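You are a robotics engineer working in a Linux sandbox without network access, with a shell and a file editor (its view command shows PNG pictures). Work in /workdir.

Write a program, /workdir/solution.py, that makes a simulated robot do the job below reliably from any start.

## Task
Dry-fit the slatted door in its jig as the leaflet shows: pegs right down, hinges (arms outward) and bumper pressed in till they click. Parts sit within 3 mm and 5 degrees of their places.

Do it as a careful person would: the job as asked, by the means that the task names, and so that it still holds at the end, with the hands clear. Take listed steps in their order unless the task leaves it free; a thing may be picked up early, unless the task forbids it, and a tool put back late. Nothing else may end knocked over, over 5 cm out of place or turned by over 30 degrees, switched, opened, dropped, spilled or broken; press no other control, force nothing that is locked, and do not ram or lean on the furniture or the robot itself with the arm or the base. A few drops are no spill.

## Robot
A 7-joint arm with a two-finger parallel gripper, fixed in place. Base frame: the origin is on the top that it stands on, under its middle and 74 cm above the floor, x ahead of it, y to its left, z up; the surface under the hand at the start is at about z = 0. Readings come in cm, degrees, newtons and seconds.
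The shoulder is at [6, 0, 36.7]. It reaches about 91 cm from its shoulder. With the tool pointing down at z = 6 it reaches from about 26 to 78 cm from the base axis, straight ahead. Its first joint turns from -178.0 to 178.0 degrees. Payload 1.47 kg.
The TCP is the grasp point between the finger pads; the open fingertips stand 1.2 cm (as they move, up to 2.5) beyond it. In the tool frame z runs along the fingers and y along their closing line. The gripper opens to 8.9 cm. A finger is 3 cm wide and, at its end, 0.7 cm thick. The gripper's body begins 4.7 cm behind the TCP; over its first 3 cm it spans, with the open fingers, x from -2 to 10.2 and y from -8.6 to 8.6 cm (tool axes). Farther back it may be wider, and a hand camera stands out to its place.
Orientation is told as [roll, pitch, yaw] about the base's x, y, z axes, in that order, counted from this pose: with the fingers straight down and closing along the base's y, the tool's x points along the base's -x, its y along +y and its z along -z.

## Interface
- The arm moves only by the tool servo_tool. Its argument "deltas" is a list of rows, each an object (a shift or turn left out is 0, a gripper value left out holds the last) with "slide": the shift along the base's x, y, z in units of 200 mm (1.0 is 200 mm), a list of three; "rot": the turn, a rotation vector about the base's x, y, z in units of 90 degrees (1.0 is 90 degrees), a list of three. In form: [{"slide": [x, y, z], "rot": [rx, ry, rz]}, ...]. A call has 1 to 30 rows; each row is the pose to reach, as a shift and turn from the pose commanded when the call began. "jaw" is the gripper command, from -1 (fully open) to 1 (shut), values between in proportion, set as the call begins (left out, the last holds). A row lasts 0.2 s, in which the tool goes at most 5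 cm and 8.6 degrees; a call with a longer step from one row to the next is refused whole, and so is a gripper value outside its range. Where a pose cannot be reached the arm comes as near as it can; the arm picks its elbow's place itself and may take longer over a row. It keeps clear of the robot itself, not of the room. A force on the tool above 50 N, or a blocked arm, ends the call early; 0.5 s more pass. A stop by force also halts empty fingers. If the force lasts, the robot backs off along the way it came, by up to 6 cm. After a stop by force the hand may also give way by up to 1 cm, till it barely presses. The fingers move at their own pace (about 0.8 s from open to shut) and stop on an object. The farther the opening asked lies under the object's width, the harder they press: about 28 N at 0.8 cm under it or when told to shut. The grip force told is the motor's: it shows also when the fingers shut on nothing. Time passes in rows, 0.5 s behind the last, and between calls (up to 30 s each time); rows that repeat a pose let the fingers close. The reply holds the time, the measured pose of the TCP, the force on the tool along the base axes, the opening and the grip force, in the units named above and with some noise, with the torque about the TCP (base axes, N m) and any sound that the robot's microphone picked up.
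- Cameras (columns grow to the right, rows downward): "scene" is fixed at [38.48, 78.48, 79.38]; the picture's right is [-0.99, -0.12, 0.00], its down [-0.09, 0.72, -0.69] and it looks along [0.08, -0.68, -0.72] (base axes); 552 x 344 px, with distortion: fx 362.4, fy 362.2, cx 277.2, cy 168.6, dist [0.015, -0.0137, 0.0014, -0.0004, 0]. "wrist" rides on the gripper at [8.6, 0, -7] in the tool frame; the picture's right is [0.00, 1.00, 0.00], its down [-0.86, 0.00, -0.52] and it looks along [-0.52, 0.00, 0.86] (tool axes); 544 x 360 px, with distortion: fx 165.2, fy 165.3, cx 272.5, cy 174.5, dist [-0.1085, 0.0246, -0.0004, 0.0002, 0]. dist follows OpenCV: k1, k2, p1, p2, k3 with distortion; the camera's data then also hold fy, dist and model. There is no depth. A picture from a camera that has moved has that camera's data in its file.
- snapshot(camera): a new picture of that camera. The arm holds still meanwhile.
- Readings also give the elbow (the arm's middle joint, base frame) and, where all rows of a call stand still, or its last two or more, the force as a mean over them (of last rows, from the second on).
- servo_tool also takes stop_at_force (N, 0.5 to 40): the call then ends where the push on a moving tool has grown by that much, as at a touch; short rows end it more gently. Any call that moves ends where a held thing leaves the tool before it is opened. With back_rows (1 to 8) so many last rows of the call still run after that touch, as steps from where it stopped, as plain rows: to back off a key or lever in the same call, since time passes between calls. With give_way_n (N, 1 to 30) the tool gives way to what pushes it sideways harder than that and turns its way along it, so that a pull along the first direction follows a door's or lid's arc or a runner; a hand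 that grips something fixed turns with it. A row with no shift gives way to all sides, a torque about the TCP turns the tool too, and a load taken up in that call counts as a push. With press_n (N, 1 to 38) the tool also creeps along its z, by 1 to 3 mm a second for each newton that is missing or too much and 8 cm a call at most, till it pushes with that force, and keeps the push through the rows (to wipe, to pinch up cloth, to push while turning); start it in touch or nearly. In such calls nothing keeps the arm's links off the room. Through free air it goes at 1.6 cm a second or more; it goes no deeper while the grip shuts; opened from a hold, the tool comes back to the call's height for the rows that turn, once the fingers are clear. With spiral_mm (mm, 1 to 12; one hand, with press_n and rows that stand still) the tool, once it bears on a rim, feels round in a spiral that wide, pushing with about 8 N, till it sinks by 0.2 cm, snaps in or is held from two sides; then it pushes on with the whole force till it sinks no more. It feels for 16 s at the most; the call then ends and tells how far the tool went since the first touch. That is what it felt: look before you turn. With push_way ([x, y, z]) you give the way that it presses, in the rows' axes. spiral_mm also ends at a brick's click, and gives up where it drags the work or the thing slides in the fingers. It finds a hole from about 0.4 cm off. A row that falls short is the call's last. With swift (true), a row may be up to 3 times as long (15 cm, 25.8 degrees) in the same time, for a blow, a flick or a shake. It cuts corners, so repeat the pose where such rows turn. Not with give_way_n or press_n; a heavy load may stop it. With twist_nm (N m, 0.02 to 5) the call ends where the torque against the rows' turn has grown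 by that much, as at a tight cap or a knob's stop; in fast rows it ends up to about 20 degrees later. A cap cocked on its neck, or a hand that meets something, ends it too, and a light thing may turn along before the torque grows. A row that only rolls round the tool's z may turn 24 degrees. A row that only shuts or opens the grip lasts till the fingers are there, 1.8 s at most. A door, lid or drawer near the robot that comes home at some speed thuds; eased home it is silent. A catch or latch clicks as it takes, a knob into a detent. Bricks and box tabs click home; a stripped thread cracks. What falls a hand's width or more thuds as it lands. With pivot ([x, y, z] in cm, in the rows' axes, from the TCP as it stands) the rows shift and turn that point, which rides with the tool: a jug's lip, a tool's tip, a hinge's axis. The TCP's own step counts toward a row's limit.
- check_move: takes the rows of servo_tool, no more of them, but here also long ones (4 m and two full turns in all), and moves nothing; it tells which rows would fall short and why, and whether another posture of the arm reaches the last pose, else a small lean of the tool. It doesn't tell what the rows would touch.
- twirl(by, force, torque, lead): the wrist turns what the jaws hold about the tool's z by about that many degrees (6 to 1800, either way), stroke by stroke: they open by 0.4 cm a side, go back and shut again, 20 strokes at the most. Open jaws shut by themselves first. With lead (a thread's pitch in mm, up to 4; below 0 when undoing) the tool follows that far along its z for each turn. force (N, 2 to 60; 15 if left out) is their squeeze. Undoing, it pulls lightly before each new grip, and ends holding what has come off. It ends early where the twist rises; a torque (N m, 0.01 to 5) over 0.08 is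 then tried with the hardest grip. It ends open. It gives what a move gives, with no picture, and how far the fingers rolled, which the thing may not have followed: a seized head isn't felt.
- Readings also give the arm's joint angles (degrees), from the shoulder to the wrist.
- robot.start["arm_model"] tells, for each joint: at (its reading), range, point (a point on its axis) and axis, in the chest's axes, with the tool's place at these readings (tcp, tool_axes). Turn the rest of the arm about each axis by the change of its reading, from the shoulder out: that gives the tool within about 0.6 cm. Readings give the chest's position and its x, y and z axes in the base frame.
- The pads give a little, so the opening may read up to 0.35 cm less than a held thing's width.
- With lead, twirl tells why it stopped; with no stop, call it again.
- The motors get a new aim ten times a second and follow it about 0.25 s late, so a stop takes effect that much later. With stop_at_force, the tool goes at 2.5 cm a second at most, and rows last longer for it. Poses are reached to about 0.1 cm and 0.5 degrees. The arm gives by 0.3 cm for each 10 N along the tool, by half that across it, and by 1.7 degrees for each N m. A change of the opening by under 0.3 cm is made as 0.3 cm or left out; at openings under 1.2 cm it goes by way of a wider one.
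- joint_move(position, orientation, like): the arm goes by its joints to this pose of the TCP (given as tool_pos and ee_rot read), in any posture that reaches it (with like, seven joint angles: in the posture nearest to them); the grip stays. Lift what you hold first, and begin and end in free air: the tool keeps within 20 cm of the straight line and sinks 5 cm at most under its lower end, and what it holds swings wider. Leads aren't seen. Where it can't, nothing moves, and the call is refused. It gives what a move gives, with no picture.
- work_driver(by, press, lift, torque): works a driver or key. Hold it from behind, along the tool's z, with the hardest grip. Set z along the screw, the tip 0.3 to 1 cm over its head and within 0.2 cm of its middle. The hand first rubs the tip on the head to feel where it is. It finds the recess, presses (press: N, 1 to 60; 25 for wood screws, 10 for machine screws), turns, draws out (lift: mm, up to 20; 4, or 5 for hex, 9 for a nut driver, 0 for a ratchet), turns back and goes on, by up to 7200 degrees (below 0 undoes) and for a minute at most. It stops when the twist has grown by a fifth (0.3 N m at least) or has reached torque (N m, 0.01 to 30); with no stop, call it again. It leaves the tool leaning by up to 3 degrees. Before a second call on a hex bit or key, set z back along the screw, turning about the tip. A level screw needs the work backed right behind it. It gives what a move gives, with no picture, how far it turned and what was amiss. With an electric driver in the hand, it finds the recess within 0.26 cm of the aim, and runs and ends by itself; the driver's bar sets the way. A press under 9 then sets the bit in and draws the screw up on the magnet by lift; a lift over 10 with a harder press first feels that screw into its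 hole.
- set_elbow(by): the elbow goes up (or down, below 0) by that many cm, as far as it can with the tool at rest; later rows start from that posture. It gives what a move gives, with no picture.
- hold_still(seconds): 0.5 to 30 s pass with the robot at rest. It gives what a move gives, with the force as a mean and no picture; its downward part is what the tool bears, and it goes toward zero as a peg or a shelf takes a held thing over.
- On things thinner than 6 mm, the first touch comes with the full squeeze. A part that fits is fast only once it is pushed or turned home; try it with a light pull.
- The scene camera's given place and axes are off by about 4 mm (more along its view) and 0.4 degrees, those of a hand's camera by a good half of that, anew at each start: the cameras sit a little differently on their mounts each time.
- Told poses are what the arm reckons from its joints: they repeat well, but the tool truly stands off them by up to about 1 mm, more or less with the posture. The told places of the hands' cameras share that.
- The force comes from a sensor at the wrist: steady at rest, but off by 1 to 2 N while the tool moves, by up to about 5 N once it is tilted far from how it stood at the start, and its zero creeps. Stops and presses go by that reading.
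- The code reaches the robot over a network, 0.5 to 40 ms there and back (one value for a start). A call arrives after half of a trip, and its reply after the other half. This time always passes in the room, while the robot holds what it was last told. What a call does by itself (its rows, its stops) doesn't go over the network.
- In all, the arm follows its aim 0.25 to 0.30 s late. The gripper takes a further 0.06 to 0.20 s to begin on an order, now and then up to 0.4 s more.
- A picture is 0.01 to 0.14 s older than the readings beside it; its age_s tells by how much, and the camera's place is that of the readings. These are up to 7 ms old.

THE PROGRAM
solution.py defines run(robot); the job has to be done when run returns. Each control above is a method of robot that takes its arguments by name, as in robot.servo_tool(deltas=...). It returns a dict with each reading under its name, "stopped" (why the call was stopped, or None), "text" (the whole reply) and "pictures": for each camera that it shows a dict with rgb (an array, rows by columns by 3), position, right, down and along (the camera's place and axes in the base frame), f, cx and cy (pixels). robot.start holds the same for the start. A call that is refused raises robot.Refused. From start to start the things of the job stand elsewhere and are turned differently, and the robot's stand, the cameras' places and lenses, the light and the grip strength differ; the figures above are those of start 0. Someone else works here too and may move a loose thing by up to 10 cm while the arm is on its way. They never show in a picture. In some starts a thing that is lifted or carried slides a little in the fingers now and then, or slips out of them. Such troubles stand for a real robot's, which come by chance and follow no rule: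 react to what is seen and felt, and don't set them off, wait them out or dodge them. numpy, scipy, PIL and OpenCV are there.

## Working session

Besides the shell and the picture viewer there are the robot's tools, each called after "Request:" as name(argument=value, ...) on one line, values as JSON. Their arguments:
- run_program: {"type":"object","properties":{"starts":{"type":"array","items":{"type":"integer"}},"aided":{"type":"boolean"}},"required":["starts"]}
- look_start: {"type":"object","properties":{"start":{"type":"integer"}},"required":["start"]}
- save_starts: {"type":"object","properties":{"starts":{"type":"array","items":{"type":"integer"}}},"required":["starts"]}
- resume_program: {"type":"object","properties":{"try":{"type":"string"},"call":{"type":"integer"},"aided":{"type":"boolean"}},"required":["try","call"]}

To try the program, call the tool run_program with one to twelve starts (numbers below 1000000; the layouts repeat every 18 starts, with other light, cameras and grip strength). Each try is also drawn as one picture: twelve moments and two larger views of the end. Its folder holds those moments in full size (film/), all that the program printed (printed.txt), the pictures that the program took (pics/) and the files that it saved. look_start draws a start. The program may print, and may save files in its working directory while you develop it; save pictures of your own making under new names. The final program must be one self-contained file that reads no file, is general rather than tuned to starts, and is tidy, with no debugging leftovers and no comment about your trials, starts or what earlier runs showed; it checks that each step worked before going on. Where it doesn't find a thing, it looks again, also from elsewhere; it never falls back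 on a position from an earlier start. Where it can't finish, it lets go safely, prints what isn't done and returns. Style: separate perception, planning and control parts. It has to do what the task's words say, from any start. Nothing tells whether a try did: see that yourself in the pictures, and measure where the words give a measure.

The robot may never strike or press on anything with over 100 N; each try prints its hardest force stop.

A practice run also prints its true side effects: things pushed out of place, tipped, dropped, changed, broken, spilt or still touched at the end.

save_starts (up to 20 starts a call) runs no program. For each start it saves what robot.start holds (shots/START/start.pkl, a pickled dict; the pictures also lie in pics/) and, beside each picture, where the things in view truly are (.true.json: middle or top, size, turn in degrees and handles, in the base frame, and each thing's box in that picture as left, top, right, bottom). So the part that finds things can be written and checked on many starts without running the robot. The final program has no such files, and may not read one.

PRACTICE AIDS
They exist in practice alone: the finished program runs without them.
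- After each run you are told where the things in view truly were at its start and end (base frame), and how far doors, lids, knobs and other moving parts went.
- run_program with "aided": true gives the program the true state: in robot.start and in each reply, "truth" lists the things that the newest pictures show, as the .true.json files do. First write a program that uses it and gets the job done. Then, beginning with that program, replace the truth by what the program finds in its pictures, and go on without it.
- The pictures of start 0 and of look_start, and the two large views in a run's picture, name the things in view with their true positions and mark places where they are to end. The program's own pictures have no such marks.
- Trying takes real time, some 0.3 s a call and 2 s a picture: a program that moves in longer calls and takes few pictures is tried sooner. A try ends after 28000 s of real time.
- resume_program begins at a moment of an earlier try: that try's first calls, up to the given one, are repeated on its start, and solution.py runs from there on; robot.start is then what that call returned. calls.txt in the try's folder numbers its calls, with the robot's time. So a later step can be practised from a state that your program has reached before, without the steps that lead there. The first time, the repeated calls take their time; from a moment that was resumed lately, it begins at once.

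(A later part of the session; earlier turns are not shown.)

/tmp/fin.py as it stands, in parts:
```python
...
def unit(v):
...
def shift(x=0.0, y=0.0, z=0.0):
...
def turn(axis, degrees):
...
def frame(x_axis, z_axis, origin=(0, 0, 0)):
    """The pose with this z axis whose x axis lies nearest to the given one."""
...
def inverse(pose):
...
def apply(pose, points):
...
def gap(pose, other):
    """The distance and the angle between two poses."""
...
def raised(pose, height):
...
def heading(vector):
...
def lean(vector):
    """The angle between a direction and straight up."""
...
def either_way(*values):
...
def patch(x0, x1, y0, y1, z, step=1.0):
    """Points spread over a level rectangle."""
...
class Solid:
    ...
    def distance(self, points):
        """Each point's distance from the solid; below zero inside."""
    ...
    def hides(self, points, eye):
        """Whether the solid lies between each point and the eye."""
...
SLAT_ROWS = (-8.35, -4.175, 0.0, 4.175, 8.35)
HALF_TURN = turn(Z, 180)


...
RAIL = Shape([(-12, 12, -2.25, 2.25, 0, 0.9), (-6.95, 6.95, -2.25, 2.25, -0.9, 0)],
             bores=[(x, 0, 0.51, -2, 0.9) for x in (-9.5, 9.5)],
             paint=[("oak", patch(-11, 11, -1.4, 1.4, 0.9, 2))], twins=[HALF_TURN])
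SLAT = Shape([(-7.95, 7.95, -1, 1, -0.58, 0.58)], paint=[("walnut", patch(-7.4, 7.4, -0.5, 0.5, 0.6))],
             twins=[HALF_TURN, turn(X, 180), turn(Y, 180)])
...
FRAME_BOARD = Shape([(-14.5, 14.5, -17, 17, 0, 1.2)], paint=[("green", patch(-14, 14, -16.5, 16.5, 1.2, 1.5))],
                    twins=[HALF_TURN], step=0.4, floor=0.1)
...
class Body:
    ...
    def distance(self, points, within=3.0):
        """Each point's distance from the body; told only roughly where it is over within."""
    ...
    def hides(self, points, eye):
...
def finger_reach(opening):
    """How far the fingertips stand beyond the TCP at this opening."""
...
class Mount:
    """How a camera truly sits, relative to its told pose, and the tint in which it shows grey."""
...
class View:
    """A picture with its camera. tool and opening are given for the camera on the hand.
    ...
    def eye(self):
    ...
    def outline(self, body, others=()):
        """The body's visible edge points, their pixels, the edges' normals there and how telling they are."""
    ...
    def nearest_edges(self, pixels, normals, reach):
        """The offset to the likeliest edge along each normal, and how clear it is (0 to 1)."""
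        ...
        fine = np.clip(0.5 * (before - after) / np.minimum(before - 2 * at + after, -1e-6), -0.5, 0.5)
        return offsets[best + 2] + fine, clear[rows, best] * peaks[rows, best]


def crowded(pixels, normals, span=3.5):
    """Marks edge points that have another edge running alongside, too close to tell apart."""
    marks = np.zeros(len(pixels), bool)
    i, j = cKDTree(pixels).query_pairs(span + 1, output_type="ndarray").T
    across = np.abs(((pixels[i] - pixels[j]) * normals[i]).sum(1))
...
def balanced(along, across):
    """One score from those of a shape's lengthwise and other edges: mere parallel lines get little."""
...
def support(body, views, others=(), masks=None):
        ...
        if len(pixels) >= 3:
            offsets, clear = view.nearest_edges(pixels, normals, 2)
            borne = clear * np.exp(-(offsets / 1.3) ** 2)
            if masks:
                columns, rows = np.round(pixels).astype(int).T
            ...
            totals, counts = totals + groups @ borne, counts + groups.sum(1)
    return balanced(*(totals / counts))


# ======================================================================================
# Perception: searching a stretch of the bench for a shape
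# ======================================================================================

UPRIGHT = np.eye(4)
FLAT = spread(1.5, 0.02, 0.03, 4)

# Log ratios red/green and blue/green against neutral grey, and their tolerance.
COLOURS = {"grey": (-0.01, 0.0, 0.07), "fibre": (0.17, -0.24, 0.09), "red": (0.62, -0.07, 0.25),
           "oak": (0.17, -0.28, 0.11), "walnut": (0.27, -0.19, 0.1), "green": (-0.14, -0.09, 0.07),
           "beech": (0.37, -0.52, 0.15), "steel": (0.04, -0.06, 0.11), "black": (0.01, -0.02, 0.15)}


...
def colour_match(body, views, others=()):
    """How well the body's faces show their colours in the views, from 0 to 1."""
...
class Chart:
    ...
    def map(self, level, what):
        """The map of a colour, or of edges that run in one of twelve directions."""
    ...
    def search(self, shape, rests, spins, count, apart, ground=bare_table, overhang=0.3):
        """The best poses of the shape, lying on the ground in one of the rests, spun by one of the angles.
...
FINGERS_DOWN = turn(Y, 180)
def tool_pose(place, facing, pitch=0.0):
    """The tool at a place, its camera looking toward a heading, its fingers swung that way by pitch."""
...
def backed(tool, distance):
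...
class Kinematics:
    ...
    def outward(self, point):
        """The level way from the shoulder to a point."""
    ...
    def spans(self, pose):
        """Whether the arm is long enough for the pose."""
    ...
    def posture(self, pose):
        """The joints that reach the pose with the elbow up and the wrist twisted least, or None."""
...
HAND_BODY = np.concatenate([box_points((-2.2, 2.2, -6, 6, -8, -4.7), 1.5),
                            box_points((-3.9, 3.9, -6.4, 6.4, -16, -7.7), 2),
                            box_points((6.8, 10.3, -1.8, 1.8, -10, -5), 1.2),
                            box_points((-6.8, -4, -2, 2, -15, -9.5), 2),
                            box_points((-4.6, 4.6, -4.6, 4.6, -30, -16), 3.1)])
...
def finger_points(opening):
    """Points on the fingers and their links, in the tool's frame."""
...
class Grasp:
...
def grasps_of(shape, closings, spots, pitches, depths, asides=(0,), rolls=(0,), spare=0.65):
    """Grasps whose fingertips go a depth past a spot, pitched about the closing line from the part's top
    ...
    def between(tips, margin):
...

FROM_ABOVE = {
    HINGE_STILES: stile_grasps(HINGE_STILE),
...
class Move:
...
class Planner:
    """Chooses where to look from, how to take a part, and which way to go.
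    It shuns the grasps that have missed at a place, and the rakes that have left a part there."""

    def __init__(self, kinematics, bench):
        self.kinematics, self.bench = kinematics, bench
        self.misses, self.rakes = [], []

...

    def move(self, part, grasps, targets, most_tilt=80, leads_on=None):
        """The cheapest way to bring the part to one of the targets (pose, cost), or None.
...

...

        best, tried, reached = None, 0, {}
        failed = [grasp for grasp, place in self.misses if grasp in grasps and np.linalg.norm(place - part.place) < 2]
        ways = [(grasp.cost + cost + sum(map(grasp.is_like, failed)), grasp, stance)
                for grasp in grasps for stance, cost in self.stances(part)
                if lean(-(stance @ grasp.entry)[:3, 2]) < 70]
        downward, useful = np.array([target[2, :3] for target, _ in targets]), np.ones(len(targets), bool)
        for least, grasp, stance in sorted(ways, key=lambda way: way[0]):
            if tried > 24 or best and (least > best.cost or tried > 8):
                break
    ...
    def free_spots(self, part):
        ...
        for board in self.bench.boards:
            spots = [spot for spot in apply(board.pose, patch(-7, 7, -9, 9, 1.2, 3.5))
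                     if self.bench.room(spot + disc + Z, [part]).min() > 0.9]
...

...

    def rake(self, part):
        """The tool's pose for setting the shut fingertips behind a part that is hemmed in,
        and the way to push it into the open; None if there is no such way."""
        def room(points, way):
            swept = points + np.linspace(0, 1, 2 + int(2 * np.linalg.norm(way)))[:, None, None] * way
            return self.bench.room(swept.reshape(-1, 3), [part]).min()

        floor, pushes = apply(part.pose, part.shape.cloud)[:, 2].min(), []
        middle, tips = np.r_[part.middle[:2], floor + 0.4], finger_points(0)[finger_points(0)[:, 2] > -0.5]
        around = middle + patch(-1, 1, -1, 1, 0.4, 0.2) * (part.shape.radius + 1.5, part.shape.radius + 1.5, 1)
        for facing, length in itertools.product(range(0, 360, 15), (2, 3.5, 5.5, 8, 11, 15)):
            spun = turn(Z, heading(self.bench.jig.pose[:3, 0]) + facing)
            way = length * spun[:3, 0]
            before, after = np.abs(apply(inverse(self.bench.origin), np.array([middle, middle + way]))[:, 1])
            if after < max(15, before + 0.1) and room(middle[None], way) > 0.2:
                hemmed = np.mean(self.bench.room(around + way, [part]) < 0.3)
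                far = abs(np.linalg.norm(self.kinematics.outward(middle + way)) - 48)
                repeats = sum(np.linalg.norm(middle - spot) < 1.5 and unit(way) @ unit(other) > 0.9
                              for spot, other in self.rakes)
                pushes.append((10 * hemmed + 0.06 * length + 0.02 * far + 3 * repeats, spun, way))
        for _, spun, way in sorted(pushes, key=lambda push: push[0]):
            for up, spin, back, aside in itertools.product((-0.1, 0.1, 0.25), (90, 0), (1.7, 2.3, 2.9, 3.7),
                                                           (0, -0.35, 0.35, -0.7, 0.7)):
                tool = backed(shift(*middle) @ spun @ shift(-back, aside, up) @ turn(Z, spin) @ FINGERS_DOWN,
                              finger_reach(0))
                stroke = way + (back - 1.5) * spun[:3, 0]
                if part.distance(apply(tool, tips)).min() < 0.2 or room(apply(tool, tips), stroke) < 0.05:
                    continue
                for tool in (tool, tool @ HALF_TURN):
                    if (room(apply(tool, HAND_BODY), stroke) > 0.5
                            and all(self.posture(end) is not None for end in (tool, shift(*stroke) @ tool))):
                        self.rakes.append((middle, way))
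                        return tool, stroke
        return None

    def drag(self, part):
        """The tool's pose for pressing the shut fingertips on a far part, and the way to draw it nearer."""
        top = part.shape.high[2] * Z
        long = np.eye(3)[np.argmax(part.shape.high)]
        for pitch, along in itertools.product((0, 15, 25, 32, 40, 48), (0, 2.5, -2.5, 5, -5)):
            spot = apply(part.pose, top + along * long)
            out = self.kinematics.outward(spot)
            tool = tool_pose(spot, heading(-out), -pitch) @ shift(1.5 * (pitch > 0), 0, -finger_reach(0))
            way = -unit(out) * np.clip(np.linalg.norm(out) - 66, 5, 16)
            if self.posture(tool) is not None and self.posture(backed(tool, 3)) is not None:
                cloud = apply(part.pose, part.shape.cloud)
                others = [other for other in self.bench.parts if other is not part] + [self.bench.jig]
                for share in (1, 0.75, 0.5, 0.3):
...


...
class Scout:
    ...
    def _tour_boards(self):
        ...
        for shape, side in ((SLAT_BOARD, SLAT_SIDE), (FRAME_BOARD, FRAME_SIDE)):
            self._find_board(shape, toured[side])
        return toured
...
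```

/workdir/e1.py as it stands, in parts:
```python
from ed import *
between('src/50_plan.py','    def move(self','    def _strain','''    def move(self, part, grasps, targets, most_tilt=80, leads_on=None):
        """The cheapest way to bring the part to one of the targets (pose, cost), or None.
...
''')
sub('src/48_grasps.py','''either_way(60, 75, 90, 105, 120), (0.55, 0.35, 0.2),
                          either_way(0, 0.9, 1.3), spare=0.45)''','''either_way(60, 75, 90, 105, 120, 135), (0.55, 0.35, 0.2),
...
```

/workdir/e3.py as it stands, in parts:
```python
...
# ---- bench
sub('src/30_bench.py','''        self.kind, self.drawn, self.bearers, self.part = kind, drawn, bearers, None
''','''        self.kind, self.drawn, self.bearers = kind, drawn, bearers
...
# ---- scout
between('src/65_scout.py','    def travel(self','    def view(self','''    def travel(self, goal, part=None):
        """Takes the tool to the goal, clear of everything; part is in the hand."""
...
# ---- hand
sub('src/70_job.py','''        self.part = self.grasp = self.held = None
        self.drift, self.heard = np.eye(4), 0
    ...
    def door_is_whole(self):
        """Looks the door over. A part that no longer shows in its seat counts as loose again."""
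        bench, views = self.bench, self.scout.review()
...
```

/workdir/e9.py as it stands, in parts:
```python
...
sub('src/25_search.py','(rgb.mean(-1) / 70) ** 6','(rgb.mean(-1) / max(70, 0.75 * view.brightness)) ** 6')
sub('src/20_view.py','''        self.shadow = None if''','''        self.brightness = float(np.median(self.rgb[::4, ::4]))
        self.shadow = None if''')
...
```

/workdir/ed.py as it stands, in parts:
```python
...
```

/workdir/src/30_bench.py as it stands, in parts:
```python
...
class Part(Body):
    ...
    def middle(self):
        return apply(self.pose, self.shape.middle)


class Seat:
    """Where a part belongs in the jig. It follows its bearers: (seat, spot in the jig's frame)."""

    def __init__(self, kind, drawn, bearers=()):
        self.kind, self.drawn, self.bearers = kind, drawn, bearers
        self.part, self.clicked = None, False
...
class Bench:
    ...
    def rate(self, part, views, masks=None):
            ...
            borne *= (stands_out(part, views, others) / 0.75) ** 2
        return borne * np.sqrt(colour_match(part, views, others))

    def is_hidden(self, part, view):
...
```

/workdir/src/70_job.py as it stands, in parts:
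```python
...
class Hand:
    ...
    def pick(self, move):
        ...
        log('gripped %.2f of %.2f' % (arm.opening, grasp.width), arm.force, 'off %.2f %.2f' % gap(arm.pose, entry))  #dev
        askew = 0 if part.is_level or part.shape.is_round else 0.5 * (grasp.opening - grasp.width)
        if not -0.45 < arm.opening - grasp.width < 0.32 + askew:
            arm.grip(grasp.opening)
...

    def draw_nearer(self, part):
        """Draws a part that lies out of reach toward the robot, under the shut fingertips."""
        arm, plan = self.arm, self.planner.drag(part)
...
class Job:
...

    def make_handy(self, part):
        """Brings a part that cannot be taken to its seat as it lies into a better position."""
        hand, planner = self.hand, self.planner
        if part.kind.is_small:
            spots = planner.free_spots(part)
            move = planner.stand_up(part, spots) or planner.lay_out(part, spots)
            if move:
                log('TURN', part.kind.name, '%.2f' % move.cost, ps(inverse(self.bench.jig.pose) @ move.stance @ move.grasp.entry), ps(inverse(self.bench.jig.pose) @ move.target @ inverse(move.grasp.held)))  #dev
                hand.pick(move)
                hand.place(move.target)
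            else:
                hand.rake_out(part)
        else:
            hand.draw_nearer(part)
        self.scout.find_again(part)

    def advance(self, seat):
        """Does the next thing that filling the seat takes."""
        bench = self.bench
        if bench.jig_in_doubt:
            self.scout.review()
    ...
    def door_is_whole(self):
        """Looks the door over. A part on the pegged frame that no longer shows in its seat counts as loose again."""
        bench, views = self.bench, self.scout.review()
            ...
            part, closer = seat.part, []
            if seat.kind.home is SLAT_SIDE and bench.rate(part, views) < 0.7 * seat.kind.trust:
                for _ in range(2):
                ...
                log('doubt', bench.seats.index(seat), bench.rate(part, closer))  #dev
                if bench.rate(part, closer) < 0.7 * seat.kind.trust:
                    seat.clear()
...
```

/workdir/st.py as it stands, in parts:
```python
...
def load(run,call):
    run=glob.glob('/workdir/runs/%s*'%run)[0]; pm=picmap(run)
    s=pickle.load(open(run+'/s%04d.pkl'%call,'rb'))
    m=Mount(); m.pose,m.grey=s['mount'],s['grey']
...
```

```bash
cd /workdir; cp -r src src_036; python3 - <<'E'
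from ed import *
# see-through test
sub('src/20_view.py','''        return offsets[best + 2] + fine, clear[rows, best] * peaks[rows, best]
''','''        return offsets[best + 2] + fine, clear[rows, best] * peaks[rows, best]

    def bears_out(self, pixels, normals):
        """How plainly the picture shows an edge at each of the pixels, from 0 to 1."""
        offsets, clear = self.nearest_edges(pixels, normals, 2)
        return clear * np.exp(-(offsets / 1.3) ** 2)
''')
sub('src/20_view.py','''            offsets, clear = view.nearest_edges(pixels, normals, 2)
            borne = clear * np.exp(-(offsets / 1.3) ** 2)
''','''            borne = view.bears_out(pixels, normals)
''')
sub('src/20_view.py','''    return balanced(*(totals / counts))
''','''    return balanced(*(totals / counts))


def shows_through(body, views, behind, others):
    """Of the edges of the things behind that the body would hide, the share that the views show all the same."""
    shown = [np.zeros(5)]
    for view in views:
        own = view.outline(body)[1]
        for each in behind if len(own) else ():
            points, pixels, normals, telling = view.outline(each, others)
            hidden = body.hides(points, view.eye) & (telling > 0) & (cKDTree(own).query(pixels)[0] > 4)
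            if hidden.sum() > 2:
                shown.append(view.bears_out(pixels[hidden], normals[hidden]))
    return np.concatenate(shown).mean()
''')
sub('src/30_bench.py','''        return borne * np.sqrt(colour_match(part, views, others))
''','''        if not part.kind.is_small and borne > 0.2 and self.jig.distance(part.middle[None])[0] < 3:
            behind = [body for body in (self.jig, *self.door) if body is not part]
            borne *= min(1.0, 1.25 * (1 - shows_through(part, views, behind, others)))
        return borne * np.sqrt(colour_match(part, views, others))
''')
sub('src/30_bench.py','''        return apply(self.pose, self.shape.middle)


class Seat''','''        return apply(self.pose, self.shape.middle)

    @property
    def is_on_table(self):
        return self.middle[2] < self.kind.rests[0][2, 3] + 0.4


class Seat''')
sub('src/70_job.py','''A part on the pegged frame that no longer shows in its seat counts as loose again."""''','''A part that no longer shows in its seat counts as loose again."""''')
sub('src/70_job.py','''            if seat.kind.home is SLAT_SIDE and bench.rate''','''            if bench.rate''')
# grasps
sub('src/48_grasps.py','''FROM_ABOVE = {''','''def end_grasps(shape, places):
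    """Slanting grasps toward a bar's ends, in which the pads' lower corners bite that far under its top."""
    spots = [(x, 0, shape.high[2]) for x in either_way(*places)]
    return [grasp for pitch in np.radians((30, 45, 55)) for bite in (0.95, 0.5)
            for grasp in grasps_of(shape, [Y], spots, either_way(np.degrees(pitch)),
                                   [(bite - 1.5 * np.sin(pitch)) / np.cos(pitch)], rolls=either_way(0, 15, 30))]


BY_AN_END = {RAILS: end_grasps(RAIL, (2, 5.5, 8.5)), SLATS: end_grasps(SLAT, (1.5, 5))}
FROM_ABOVE = {''')
# planner
sub('src/50_plan.py','''and the rakes that have left a part there."""''','''and the shoves that have left a part there."""''')
sub('src/50_plan.py','self.misses, self.rakes = [], []','self.misses, self.shoves = [], []')
sub('src/50_plan.py','''        best, tried, reached = None, 0, {}
        failed = [grasp for grasp, place in self.misses if grasp in grasps and np.linalg.norm(place - part.place) < 2]
        ways = [(grasp.cost + cost + sum(map(grasp.is_like, failed)), grasp, stance)
                for grasp in grasps for stance, cost in self.stances(part)
                if lean(-(stance @ grasp.entry)[:3, 2]) < 70]
        downward, useful = np.array([target[2, :3] for target, _ in targets]), np.ones(len(targets), bool)
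        for least, grasp, stance in sorted(ways, key=lambda way: way[0]):
''','''        best, tried, reached = None, 0, {}
        downward, useful = np.array([target[2, :3] for target, _ in targets]), np.ones(len(targets), bool)
        for least, grasp, stance in self._ways_to_take(part, grasps):
''')
sub('src/50_plan.py','''    def move(self, part, grasps, targets''','''    def _ways_to_take(self, part, grasps):
        """The grasps with the part's stances, as (cost, grasp, stance); cheapest first."""
        failed = [grasp for grasp, place in self.misses if grasp in grasps and np.linalg.norm(place - part.place) < 2]
        ways = [(grasp.cost + cost + sum(map(grasp.is_like, failed)), grasp, stance)
                for grasp in grasps for stance, cost in self.stances(part)
                if lean(-(stance @ grasp.entry)[:3, 2]) < 70]
        return sorted(ways, key=lambda way: way[0])

    def move(self, part, grasps, targets''')
sub('src/50_plan.py','''    def rake(self, part):''','''    def fetch(self, part, spots):
        """A move that lifts a bar off the table by an end and, without turning the hand, lays it at one of the spots."""
        for cost, grasp, stance in self._ways_to_take(part, BY_AN_END.get(part.kind, [])):
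            tool = stance @ grasp.entry
            for spot, _ in spots if self._tightness(tool, grasp, part, stance) is not None else ():
                target = frame((tool @ grasp.held)[:3, 0], Z, spot) @ part.kind.rests[0]
                if self._tightness(target @ inverse(grasp.held), grasp, part, target) is not None:
                    return Move(part, grasp, stance, target, cost)
        return None

    def _ways_to_shove(self, point, lengths):
        """The level ways from a point that keep off the table's edges, each with how often it has been in vain."""
        for facing, length in itertools.product(range(0, 360, 15), lengths):
            way = length * (turn(Z, facing) @ self.bench.jig.pose)[:3, 0] * (1, 1, 0)
            way = length * unit(turn(Z, heading(self.bench.jig.pose[:3, 0]) + facing)[:3, 0])
            before, after = np.abs(apply(inverse(self.bench.origin), np.array([point, point + way]))[:, :2])
            if (after < np.maximum((52, 15), before + 0.1)).all():
                yield way, sum(np.linalg.norm(point - spot) < 1.5 and unit(way) @ unit(other) > 0.9
                               for spot, other in self.shoves)

    def _room_along(self, points, way, part):
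        """The least room that the points have on a straight way, the part aside."""
        swept = points + np.linspace(0, 1, 2 + int(2 * np.linalg.norm(way)))[:, None, None] * way
        return self.bench.room(swept.reshape(-1, 3), [part]).min()

    def rake(self, part):''')
sub('src/50_plan.py','''            way = length * (turn(Z, facing) @ self.bench.jig.pose)[:3, 0] * (1, 1, 0)
            way = length * unit(turn(Z, heading(self.bench.jig.pose[:3, 0]) + facing)[:3, 0])
''','''            way = length * turn(Z, heading(self.bench.jig.pose[:3, 0]) + facing)[:3, 0]
''')
between('src/50_plan.py','''        def room(points, way):
            swept''',None,'''        floor, pushes = apply(part.pose, part.shape.cloud)[:, 2].min(), []
        middle, tips = np.r_[part.middle[:2], floor + 0.4], finger_points(0)[finger_points(0)[:, 2] > -0.5]
        around = middle + patch(-1, 1, -1, 1, 0.4, 0.2) * (part.shape.radius + 1.5, part.shape.radius + 1.5, 1)
        for way, repeats in self._ways_to_shove(middle, (2, 3.5, 5.5, 8, 11, 15)):
            if self._room_along(middle[None], way, part) > 0.2:
                hemmed = np.mean(self.bench.room(around + way, [part]) < 0.3)
                far = abs(np.linalg.norm(self.kinematics.outward(middle + way)) - 48)
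                pushes.append((10 * hemmed + 0.06 * np.linalg.norm(way) + 0.02 * far + 3 * repeats, way))
        for _, way in sorted(pushes, key=lambda push: push[0]):
            for up, spin, back, aside in itertools.product((-0.1, 0.1, 0.25), (90, 0), (1.7, 2.3, 2.9, 3.7),
                                                           (0, -0.35, 0.35, -0.7, 0.7)):
                tool = backed(frame(way, Z, middle) @ shift(-back, aside, up) @ turn(Z, spin) @ FINGERS_DOWN,
                              finger_reach(0))
                stroke, points = way + (back - 1.5) * unit(way), apply(tool, tips)
                if part.distance(points).min() < 0.2 or self._room_along(points, stroke, part) < 0.05:
                    continue
                for tool in (tool, tool @ HALF_TURN):
                    if self._can_stroke(tool, stroke, part):
                        self.shoves.append((middle, way))
                        return tool, stroke
        return None

    def _can_stroke(self, tool, stroke, part):
        return (all(self.posture(end) is not None for end in (tool, backed(tool, 3), shift(*stroke) @ tool))
                and self._room_along(apply(tool, HAND_BODY), stroke, part) > 0.5)

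    def drag(self, part):
        """The tool's pose for pressing the shut fingertips on a wooden part that is hemmed in or out of reach,
        and the way to draw it to where it can be taken, or at least toward there; None if there is no such way."""
        def remoteness(way):
            return max(0, abs(np.linalg.norm(self.kinematics.outward(part.middle + way)) - 48) - 17)

        def stays_up(way):
            spots = apply(inverse(self.bench.jig.pose), part.middle + np.array([way, way + 2.5 * unit(way)]))
            return part.is_on_table or self.bench.ground(spots[:, :2]).min() > 0

        def frees(way):
            pose = shift(*way) @ part.pose
            grasps = FROM_ABOVE[part.kind] + BY_AN_END.get(part.kind, []) * part.is_on_table
            return any(self._tightness(pose @ grasp.entry, grasp, part, pose, 0.3) is not None for grasp in grasps)

        def gains(way):
            return remoteness(way) < remoteness(0 * way) - 2

        cloud = apply(part.pose, part.shape.cloud)
        cloud[:, 2] = np.maximum(cloud[:, 2], 0 if part.is_on_table else BOARD_TOP) + 0.75
        least = min(0.7, self.bench.room(cloud, [part]).min()) - 0.1
        ways = sorted(self._ways_to_shove(part.middle, (3, 6, 9, 12, 16)),
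                      key=lambda entry: remoteness(entry[0]) + 0.2 * np.linalg.norm(entry[0]) + 6 * entry[1])
        for helps, (way, _) in itertools.product((frees, gains), ways):
            if stays_up(way) and helps(way) and self._room_along(cloud, way, part) > least:
                tool = next((tool for tool in self._presses(part) if self._can_stroke(tool, way, part)), None)
                if tool is not None:
                    self.shoves.append((part.middle, way))
                    return tool, way
        return None

    def _presses(self, part):
        """Poses of the tool with the shut fingertips on a wooden part's top; the most upright first."""
        long = np.eye(3)[np.argmax(part.shape.high)]
        for pitch, along in itertools.product((0, 15, -15, 25, -25, 32, 40, 48), (0, 2.5, -2.5, 5, -5, 6.5, -6.5)):
            spot = apply(part.pose, part.shape.high[2] * Z + along * long)
            tool = tool_pose(spot, heading(-self.kinematics.outward(spot)), -pitch)
            yield tool @ shift(1.5 * np.sign(pitch), 0, -finger_reach(0))
''')
sub('src/50_plan.py','patch(-7, 7, -9, 9, 1.2, 3.5)','patch(-7, 7, -9, 9, BOARD_TOP, 3.5)')
sub('src/12_parts.py','''HALF_TURN = turn(Z, 180)
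''','''BOARD_TOP = 1.2
HALF_TURN = turn(Z, 180)
''')
# job
between('src/70_job.py','''    def make_handy(self, part):''','''    def advance''','''    def make_handy(self, part):
        """Brings a part that cannot be taken to its seat as it lies into a better position."""
        hand, planner, move = self.hand, self.planner, None
        if part.kind.is_small:
            spots = planner.free_spots(part)
            move = planner.stand_up(part, spots) or planner.lay_out(part, spots)
        elif part.is_on_table:
            self.scout.find_board(FRAME_BOARD, self.scout.tour(FRAME_SIDE))
            move = planner.fetch(part, planner.free_spots(part))
        if move:
            log('TURN', part.kind.name, '%.2f' % move.cost, ps(inverse(self.bench.jig.pose) @ move.stance @ move.grasp.entry), ps(inverse(self.bench.jig.pose) @ move.target @ inverse(move.grasp.held)))  #dev
            hand.pick(move)
            hand.place(move.target)
        elif part.kind.is_small:
            hand.rake_out(part)
        else:
            hand.drag(part)
        self.scout.find_again(part)

''')
sub('src/70_job.py','''    def draw_nearer(self, part):
        """Draws a part that lies out of reach toward the robot, under the shut fingertips."""''','''    def drag(self, part):
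        """Draws a wooden part that cannot be taken where it lies along under the shut fingertips."""''')
sub('src/70_job.py','''        askew = 0 if part.is_level or part.shape.is_round else 0.5 * (grasp.opening - grasp.width)
''','''        squarely = part.shape.is_round or part.is_level and gap(grasp.entry @ grasp.held, UPRIGHT)[1] < 5
        askew = 0 if squarely else 0.5 * (grasp.opening - grasp.width)
''')
s=open('src/65_scout.py').read().replace('_find_board(','find_board('); open('src/65_scout.py','w').write(s)
E
python3 fin.py /tmp/fin.py; ls shots; sed -n 53,76p src/10_shape.py
```

```text
long 1608 121 """A move that lifts a bar off the table by an end and, without turnin
undefined set() 2406 lines
0
1
10
1000
11
113
115
12
121
13
14
15
16
17
18
19
2
20
27
3
33
34
4
45
5
51
6
7
8
9
    def hides(self, points, eye):
        """Whether the solid lies between each point and the eye."""
        ray = eye - points
        ray = np.where(np.abs(ray) < 1e-9, 1e-9, ray)
        hidden = np.zeros(len(points), bool)
        a, b = (self.low - points) / ray, (self.high - points) / ray
        near = np.maximum(np.minimum(a, b).max(1), 0) < np.minimum(np.maximum(a, b).min(1), 1)
        if not near.any():
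            return hidden
        points, ray = points[near, None], ray[near, None]
        if len(self.boxes):
            a, b = (self.boxes[:, :, 0] - points) / ray, (self.boxes[:, :, 1] - points) / ray
            hit = np.maximum(np.minimum(a, b).max(2), 0) < np.minimum(np.maximum(a, b).min(2), 1)
            hidden[near] = hit.any(1)
        if len(self.rounds):
            offset = points[..., :2] - self.rounds[:, :2]
            square = (ray[..., :2] ** 2).sum(-1)
            middle = -(offset * ray[..., :2]).sum(-1) / square
            half = np.sqrt(np.maximum(middle ** 2 - ((offset ** 2).sum(-1) - self.rounds[:, 2] ** 2) / square, 0))
            a, b = ((self.rounds[:, k] - points[..., 2]) / ray[..., 2] for k in (3, 4))
            enter = np.maximum(np.maximum(np.minimum(a, b), middle - half), 0)
            hidden[near] |= (enter < np.minimum(np.minimum(np.maximum(a, b), middle + half), 1)).any(1)
        return hidden
```

```bash
cd /workdir; python3 - <<'E'
from ed import *
sub('src/50_plan.py','"""A move that lifts a bar off the table by an end and, without turning the hand, lays it at one of the spots."""','"""A move that lifts a bar off the table by an end and lays it at one of the spots, the hand unturned."""')
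E
cat > t76.py <<'E'
from cov import *
def donecall(run,k):
    return next(int(l.split()[0]) for l in open('/workdir/runs/%s/log.txt'%run) if ' DONE %d '%k in l)
def solve(b,pl,p,seat):
    o=''; pl.shoves=[]
    for _ in range(5):
        if pl.into_seat(p,seat): return o+'S'
        m=pl.fetch(p,pl.free_spots(p)) if p.is_on_table else None
        if m: o+='F'; p.pose=m.target; continue
        d=pl.drag(p)
        if not d: return o+'-'
        o+='d'; p.pose=shift(*d[1])@p.pose
    return o+'-'
run,k,n=sys.argv[1],int(sys.argv[2]),int(sys.argv[3])
b,pl=setup(run,donecall(run,k-1),int(run.split('start')[1])%18); seat=b.seats[k]; rng=np.random.default_rng(0)
loose=b.loose(seat.kind); homes=[p.pose for p in loose]; out=[];T=0
while len(out)<n:
    for p,h in zip(loose,homes): p.pose=h
    p=loose[rng.integers(len(loose))]
    a=rng.uniform(0,2*np.pi); r=rng.uniform(4,10)
    local=inverse(b.jig.pose)@p.pose
    q=shift(local[0,3]+r*np.cos(a),local[1,3]+r*np.sin(a))@turn(Z,heading(local[:3,0])+rng.uniform(-15,15))@p.kind.rests[0]
    h=b.ground(q[None,:2,3])[0]; p.pose=b.jig.pose@raised(q,h); p.is_level=True
    if b.room(apply(p.pose,p.shape.cloud)+0.2*Z,[p]).min()<0.05 or h>1.3: continue
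    s='(%.0f,%.0f,%.0f r%.0f)'%(q[0,3],q[1,3],h,np.linalg.norm(pl.kinematics.outward(p.middle))); t=time.process_time()
    o=solve(b,pl,p,seat); T=max(T,time.process_time()-t)
    out.append(o+s if '-' in o or len(o)>2 else o)
print(run,k,' '.join(out),'max %.0fs'%T)
E
nproc; for r in 036_start129 036_start135 036_start138 036_start141; do python3 t76.py $r 3 30 & done; wait
```

```text
2Traceback (most recent call last):
  File "/workdir/t76.py", line 26, in <module>
    o=solve(b,pl,p,seat); T=max(T,time.process_time()-t)
  File "/workdir/t76.py", line 10, in solve
    d=pl.drag(p)
  File "src", line 1685, in drag
  File "src", line 1673, in frees
TypeError: can't multiply sequence by non-int of type 'numpy.bool'
Traceback (most recent call last):
  File "/workdir/t76.py", line 26, in <module>
    o=solve(b,pl,p,seat); T=max(T,time.process_time()-t)
  File "/workdir/t76.py", line 10, in solve
    d=pl.drag(p)
  File "src", line 1685, in drag
  File "src", line 1673, in frees
TypeError: can't multiply sequence by non-int of type 'numpy.bool'
Traceback (most recent call last):
  File "/workdir/t76.py", line 26, in <module>
    o=solve(b,pl,p,seat); T=max(T,time.process_time()-t)
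  File "/workdir/t76.py", line 10, in solve
    d=pl.drag(p)
  File "src", line 1685, in drag
  File "src", line 1673, in frees
TypeError: can't multiply sequence by non-int of type 'numpy.bool'
Traceback (most recent call last):
  File "/workdir/t76.py", line 26, in <module>
    o=solve(b,pl,p,seat); T=max(T,time.process_time()-t)
  File "/workdir/t76.py", line 10, in solve
    d=pl.drag(p)
  File "src", line 1685, in drag
  File "src", line 1673, in frees
TypeError: can't multiply sequence by non-int of type 'numpy.bool'
```

```bash
cd /workdir; python3 - <<'E'
from ed import *
sub('src/50_plan.py','''            grasps = FROM_ABOVE[part.kind] + BY_AN_END.get(part.kind, []) * part.is_on_table
''','')
sub('src/50_plan.py','''        cloud = apply(part.pose, part.shape.cloud)
        cloud[:, 2] = np.maximum''','''        grasps = FROM_ABOVE[part.kind] + (BY_AN_END.get(part.kind, []) if part.is_on_table else [])
        cloud = apply(part.pose, part.shape.cloud)
        cloud[:, 2] = np.maximum''')
E
export OMP_NUM_THREADS=1; for r in 036_start129 036_start135 036_start138 036_start141; do timeout 560 python3 t76.py $r 3 30 & done; wait
```

```text
036_start135 3 dS -(-50,-4,0 r91) S dS dS dS dS dS dS dS -(-52,2,0 r91) dS S dS dS dS dS dS -(-52,5,0 r89) dS -(-50,2,0 r89) -(-50,6,0 r87) dS S dS dS dS dS S S max 4s
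036_start138 3 S d-(-51,-3,0 r86) S dS S dS S S dS dS -(-53,3,0 r87) dS S dS dS S d-(-53,6,0 r86) S -(-51,3,0 r85) -(-51,7,0 r84) dS S dS S dS dS S S dS S max 11s
036_start141 3 S dFS(-51,-4,0 r85) S dS S S S S dS dS d-(-54,2,0 r85) S S S dS dS S S dFS(-54,5,0 r84) S d-(-52,2,0 r84) -(-52,6,0 r82) S S dS S S dS S S max 12s
036_start129 3 FS S dFS(-55,-1,0 r85) S dS S S FS d-(-57,5,0 r85) FS dFS(-53,1,0 r83) dS S dS FS d-(-53,1,0 r83) S ddFS(-57,8,0 r84) -(-55,8,0 r82) S d-(-55,4,0 r83) -(-55,9,0 r82) dS S dS dS dS d-(-55,3,0 r84) S S max 18s
```

```bash
cd /workdir; cat > t77.py <<'E'
import glob,re,os
for d in sorted(glob.glob('/workdir/runs/0[23]*')):
    if not os.path.exists(d+'/log.txt'): continue
    L=open(d+'/log.txt').read().split('\n'); out=[]; done=0; mv=None
    if not any(' jig [' in l for l in L): continue
    for i,l in enumerate(L):
        if ' DONE ' in l: done+=1
        if ' MOVE ' in l or ' TURN ' in l: mv=re.search(r'\[(\S+) (\S+)',l)
        if 'last look' in l and i+1<len(L) and 'SETBACK' in L[i+1]:
            nx=next((x for x in L[i+2:i+5] if ' inspect ' in x),'')
            m=re.search(r'inspect ([a-z ]+) (\S+?)\((\S+?),(\S+?),(\S+)',nx)
            if m and mv: out.append('%d:%s(%.0f,%.0f)->(%s,%s,%s)'%(done,m[1],float(mv[1]),float(mv[2]),m[3],m[4],m[5]))
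    print(os.path.basename(d),'n%d'%done,' '.join(out)[:230])
E
python3 t77.py; grep -h -A1 " dragged " runs/0[23][0-5]*/log.txt runs/02[6-9]*/log.txt | grep inspect | awk '{print $3,$4,$5}' | sort -u | tr '\n' ';'
```

```text
022_start20 n16 0:hinge stile(-28,-0)->(-28.8,-3.5,2.1) 10:slat(30,7)->(29.9,7.3,1.8) 10:slat(31,7)->(30.0,7.3,1.7)
022_start34 n14 1:bumper stile(-20,1)->(-29.3,-0.6,2.0)
025_start23 n15 15:bumper(-31,11)->(-31.2,10.5,2.0)
025_start31 n16 
026_start21 n16 
026_start22 n15 15:bumper(39,2)->(33.2,-2.1,1.7)
026_start25 n15 
026_start41 n15 12:slat(40,7)->(40.0,7.2,1.6)
027_start38 n15 15:bumper(39,2)->(31.6,-11.5,2.3)
027_start40 n16 
027_start43 n16 
027_start59 n15 
028_start28 n7 
028_start30 n16 15:bumper(-20,-3)->(-16.4,-4.3,1.9)
028_start35 n16 3:rail(-35,6)->(-29.4,1.1,1.9)
028_start63 n15 
028_start69 n7 
028_start77 n7 7:peg(18,-19)->(16.4,-19.4,0.4) 7:peg(16,-19)->(16.4,-19.7,0.5)
029_start28 n1 
030_start114 n16 
030_start116 n16 
030_start121 n15 13:hinge(22,-11)->(22.7,-11.5,4.5)
030_start124 n16 1:bumper stile(-20,1)->(-30.0,1.5,2.1)
032_start113 n0 
032_start115 n0 
032_start121 n0 
033_start1003 n0 
033_start1010 n0 
033_start1012 n0 
033_start1013 n0 
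033_start1021 n0 
033_start1024 n0 
033_start1030 n0 
033_start113 n0 
033_start115 n0 
033_start121 n0 
034_start1024 n0 
034_start121 n0 
035_start128 n16 
035_start130 n16 15:bumper(15,3)->(14.9,2.9,0.7)
035_start131 n16 
035_start133 n16 
035_start139 n16 
035_start142 n16 
036_start129 n16 
036_start135 n16 0:hinge stile(-28,-0)->(-29.3,-3.2,2.2)
036_start136 n16 0:hinge stile(-28,-0)->(-29.9,3.2,2.1)
036_start138 n16 1:bumper stile(-21,1)->(-30.5,-0.3,2.1) 2:rail(-37,3)->(-37.9,2.6,2.1)
036_start141 n16 
036_start143 n16 12:slat(40,7)->(39.2,-0.2,1.7)
rail 0.70(-34.7,5.7,2.0 T0);rail 0.74(-34.2,7.2,2.1 T1);rail 0.74(-34.8,5.9,2.2 T0);rail 0.75(-40.0,8.7,2.2 T0);rail 0.79(-34.7,5.9,2.0 T0);rail 0.80(-34.7,5.9,2.0 T0);rail 0.81(-30.6,8.6,2.1 T0);rail 0.81(-34.9,5.1,2.1 T0);rail 0.82(-33.6,7.1,2.1 T0);rail 0.82(-35.8,5.6,2.1 T0);rail 0.83(-33.4,7.0,2.1 T0);rail 0.83(-38.9,-0.5,2.0 T0);rail 0.84(-36.3,1.9,2.1 T0);rail 0.84(-39.0,-0.6,2.0 T0);rail 0.87(-30.4,7.6,2.0 T1);rail 0.87(-30.5,7.5,2.1 T1);rail 0.90(-39.0,-0.4,2.0 T1);
```

```bash
cd /workdir; cat > t78.py <<'E'
from cov import *
import collections
def donecall(run,k):
    return next(int(l.split()[0]) for l in open('/workdir/runs/%s/log.txt'%run) if ' DONE %d '%k in l)
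for run,x,y in (('036_start141',-52,6),('036_start141',-52,0),('036_start135',-50,2),('036_start138',-51,3),('036_start129',-52,-4.9)):
    b,pl=setup(run,donecall(run,2),int(run.split('start')[1])%18)
    p=b.loose(RAILS)[0]; p.pose=b.jig.pose@shift(x,y)@turn(Z,90)@RAILS.rests[0]; p.is_level=True
    why=collections.Counter()
    for g in BY_AN_END[RAILS]:
        tool=p.pose@g.entry; f=finger_points(round(g.opening,1)); body=apply(tool,np.r_[HAND_BODY,f[f[:,2]<-1.5]])
        if not pl.kinematics.spans(tool): why['span']+=1
        elif pl.kinematics.posture(tool) is None: why['ik']+=1
        elif pl.posture(tool) is None: why['links']+=1
        elif pl.posture(backed(tool,5)) is None: why['backed']+=1
        elif b.room(body,[p]).min()<0.5: why['body']+=1
        elif pl._tightness(tool,g,p,p.pose) is None: why['fingers']+=1
        else: why['ok']+=1
    print(run,x,y,dict(why),len(pl.free_spots(p)),ps(inverse(b.jig.pose)@shift(*pl.kinematics.shoulder)))
E
python3 t78.py; python3 - <<'E'
import json,glob
for s in (3,9,12,0):
    t=json.load(open(glob.glob('/workdir/shots/%d/pics/*scene*.true.json'%s)[0])); t=t if isinstance(t,list) else t.get('things',t)
    print(s,[ (x['name'],x.get('middle'),x.get('size'),x.get('turn')) for x in t if not any(k in x['name'] for k in ('slat','peg','hinge','bumper','rail'))])
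E
```

```text
036_start141 -52 6 {'span': 666, 'ik': 28, 'ok': 2, 'body': 12, 'links': 12} 2 [24.82 35.68 36.74 | -0.04 0.03 -135.03]
036_start141 -52 0 {'span': 684, 'ik': 24, 'body': 10, 'backed': 2} 2 [24.82 35.68 36.74 | -0.04 0.03 -135.03]
036_start135 -50 2 {'span': 716, 'ik': 4} 1 [29.78 40.66 36.59 | -0.08 -0.16 -135.00]
036_start138 -51 3 {'span': 706, 'ik': 14} 2 [29.12 29.07 36.74 | 0.05 0.09 -90.05]
036_start129 -52 -4.9 {'span': 654, 'ik': 40, 'ok': 10, 'body': 14, 'links': 2} 2 [19.77 40.78 36.61 | 0.07 -0.06 -135.01]
3 [('door jig', None, [28.0, 36.0, 2.7], None)]
9 [('door jig', None, [28.0, 36.0, 2.7], None)]
12 [('door jig', None, [28.0, 36.0, 2.7], None)]
0 [('door jig', None, [28.0, 36.0, 2.7], None)]
```

```bash
cd /workdir; cat > t79.py <<'E'
from st import *
ims=[]
for run in ('036_start129','036_start135','036_start138','035_start128'):
    b,_,_=load(run,int([l.split()[0] for l in open('runs/%s/log.txt'%run) if ' DONE 0 ' in l][0]))
    v=View(loadpic(sorted(glob.glob('runs/%s/pics/*scene.png'%run))[1]),Mount())
    xs,ys=np.arange(-85,80,.25),np.arange(60,-35,-.25)
    g=apply(b.jig.pose,np.stack(np.broadcast_arrays(xs,ys[:,None],0.),-1))
    im=cv2.remap(v.rgb,v.pixels(g).astype(np.float32),None,cv2.INTER_LINEAR).copy()
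    for x in range(-80,80,20): cv2.line(im,(int((x+85)*4),0),(int((x+85)*4),380),(0,255,0) if x else (255,0,0),1)
    for y in (-20,0,20,40): cv2.line(im,(0,int((60-y)*4)),(660,int((60-y)*4)),(0,255,0) if y else (255,0,0),1)
    ims.append(im)
save('top',tile(ims,2))
E
python3 t79.py
```

```text
(no output)
```

View /workdir/v/top.png

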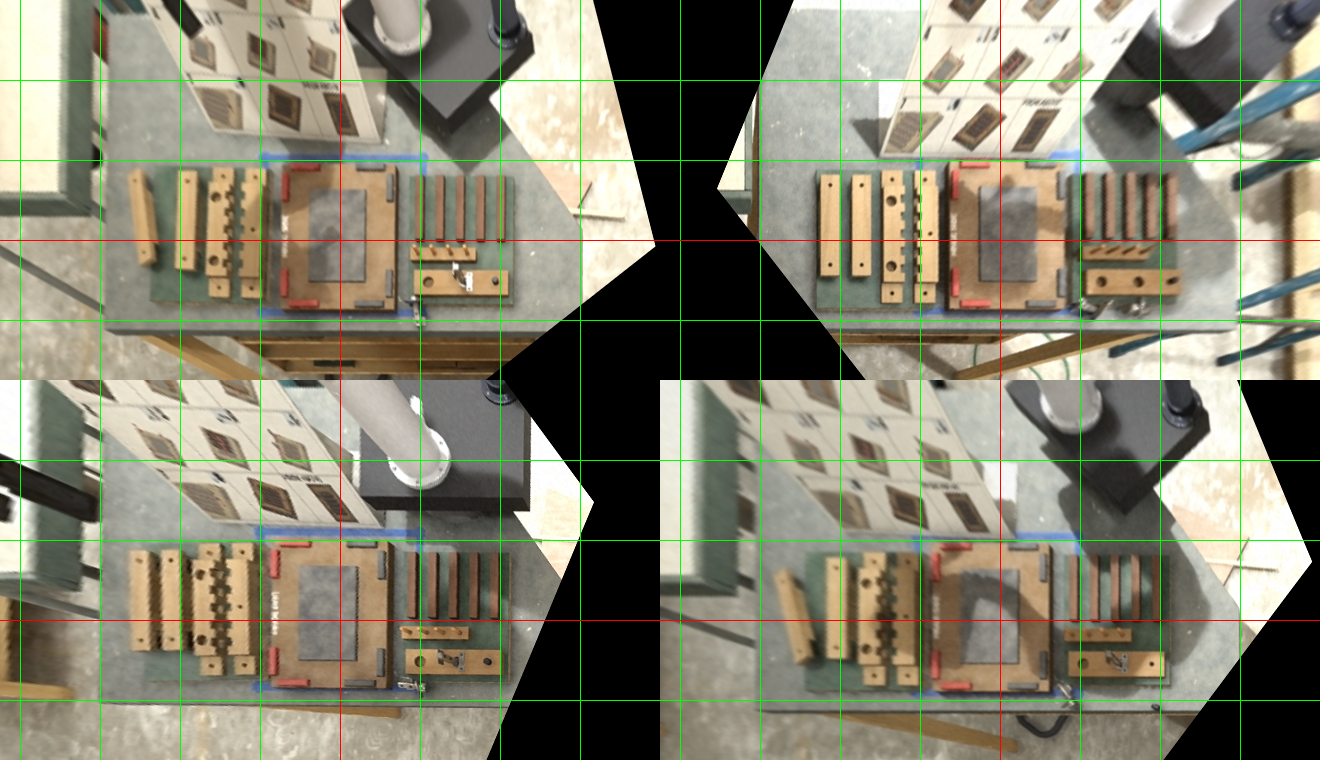

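```bash
cd /workdir; cat > t80.py <<'E'
from st import *
ims=[]; seen=set()
for d in sorted(glob.glob('runs/0[23]*'))[::-1]:
    run=os.path.basename(d); lay=int(run.split('start')[1])%18
    if lay in seen or not os.path.exists(d+'/log.txt'): continue
    c=[l.split()[0] for l in open(d+'/log.txt') if ' DONE 0 ' in l]
    if not c: continue
    try: s=pickle.load(open(d+'/s%04d.pkl'%int(c[0]),'rb'))
    except Exception: continue
    seen.add(lay)
    v=View(loadpic(sorted(glob.glob(d+'/pics/*scene.png'))[0]),Mount())
    xs,ys=np.arange(-65,20,.3),np.arange(50,-5,-.3)
    g=apply(s['jig'],np.stack(np.broadcast_arrays(xs,ys[:,None],0.),-1))
    im=cv2.remap(v.rgb,v.pixels(g).astype(np.float32),None,cv2.INTER_LINEAR).copy()
    cv2.line(im,(int(29/.3),0),(int(29/.3),380),(0,255,0),1); cv2.line(im,(0,int(28.2/.3)),(660,int(28.2/.3)),(0,255,0),1)
    cv2.putText(im,str(lay),(5,20),0,.7,(255,0,0),2); ims.append(im)
save('top',tile(ims,4))
E
python3 t80.py
```

```text
Traceback (most recent call last):
  File "/workdir/t80.py", line 11, in <module>
    v=View(loadpic(sorted(glob.glob(d+'/pics/*scene.png'))[0]),Mount())
                   ~~~~~~~~~~~~~~~~~~~~~~~~~~~~~~~~~~~~~~~^^^
IndexError: list index out of range
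```

View /workdir/v/top.png

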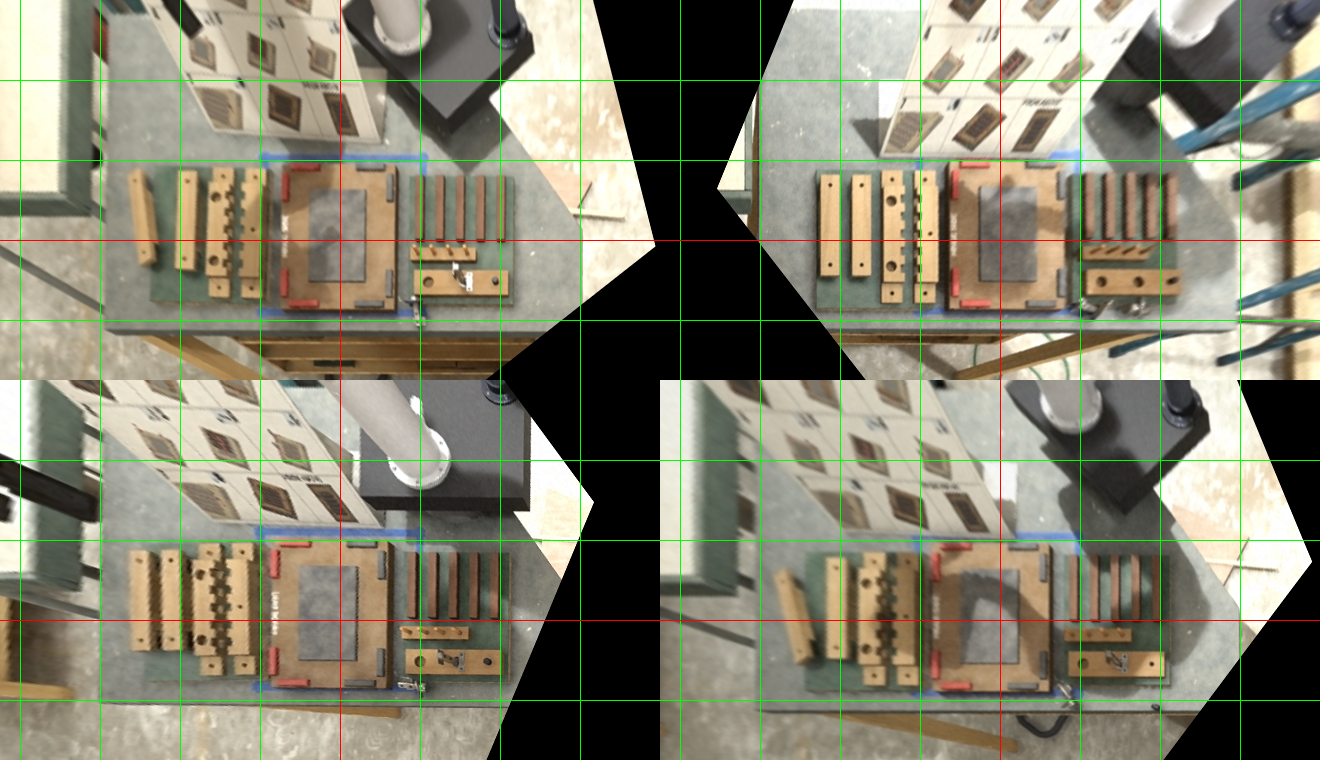

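```bash
cd /workdir; sed -i "s/    if not c: continue/    if not c or not glob.glob(d+'\/pics\/*scene.png'): continue/" t80.py; python3 t80.py
```

```text
(no output)
```

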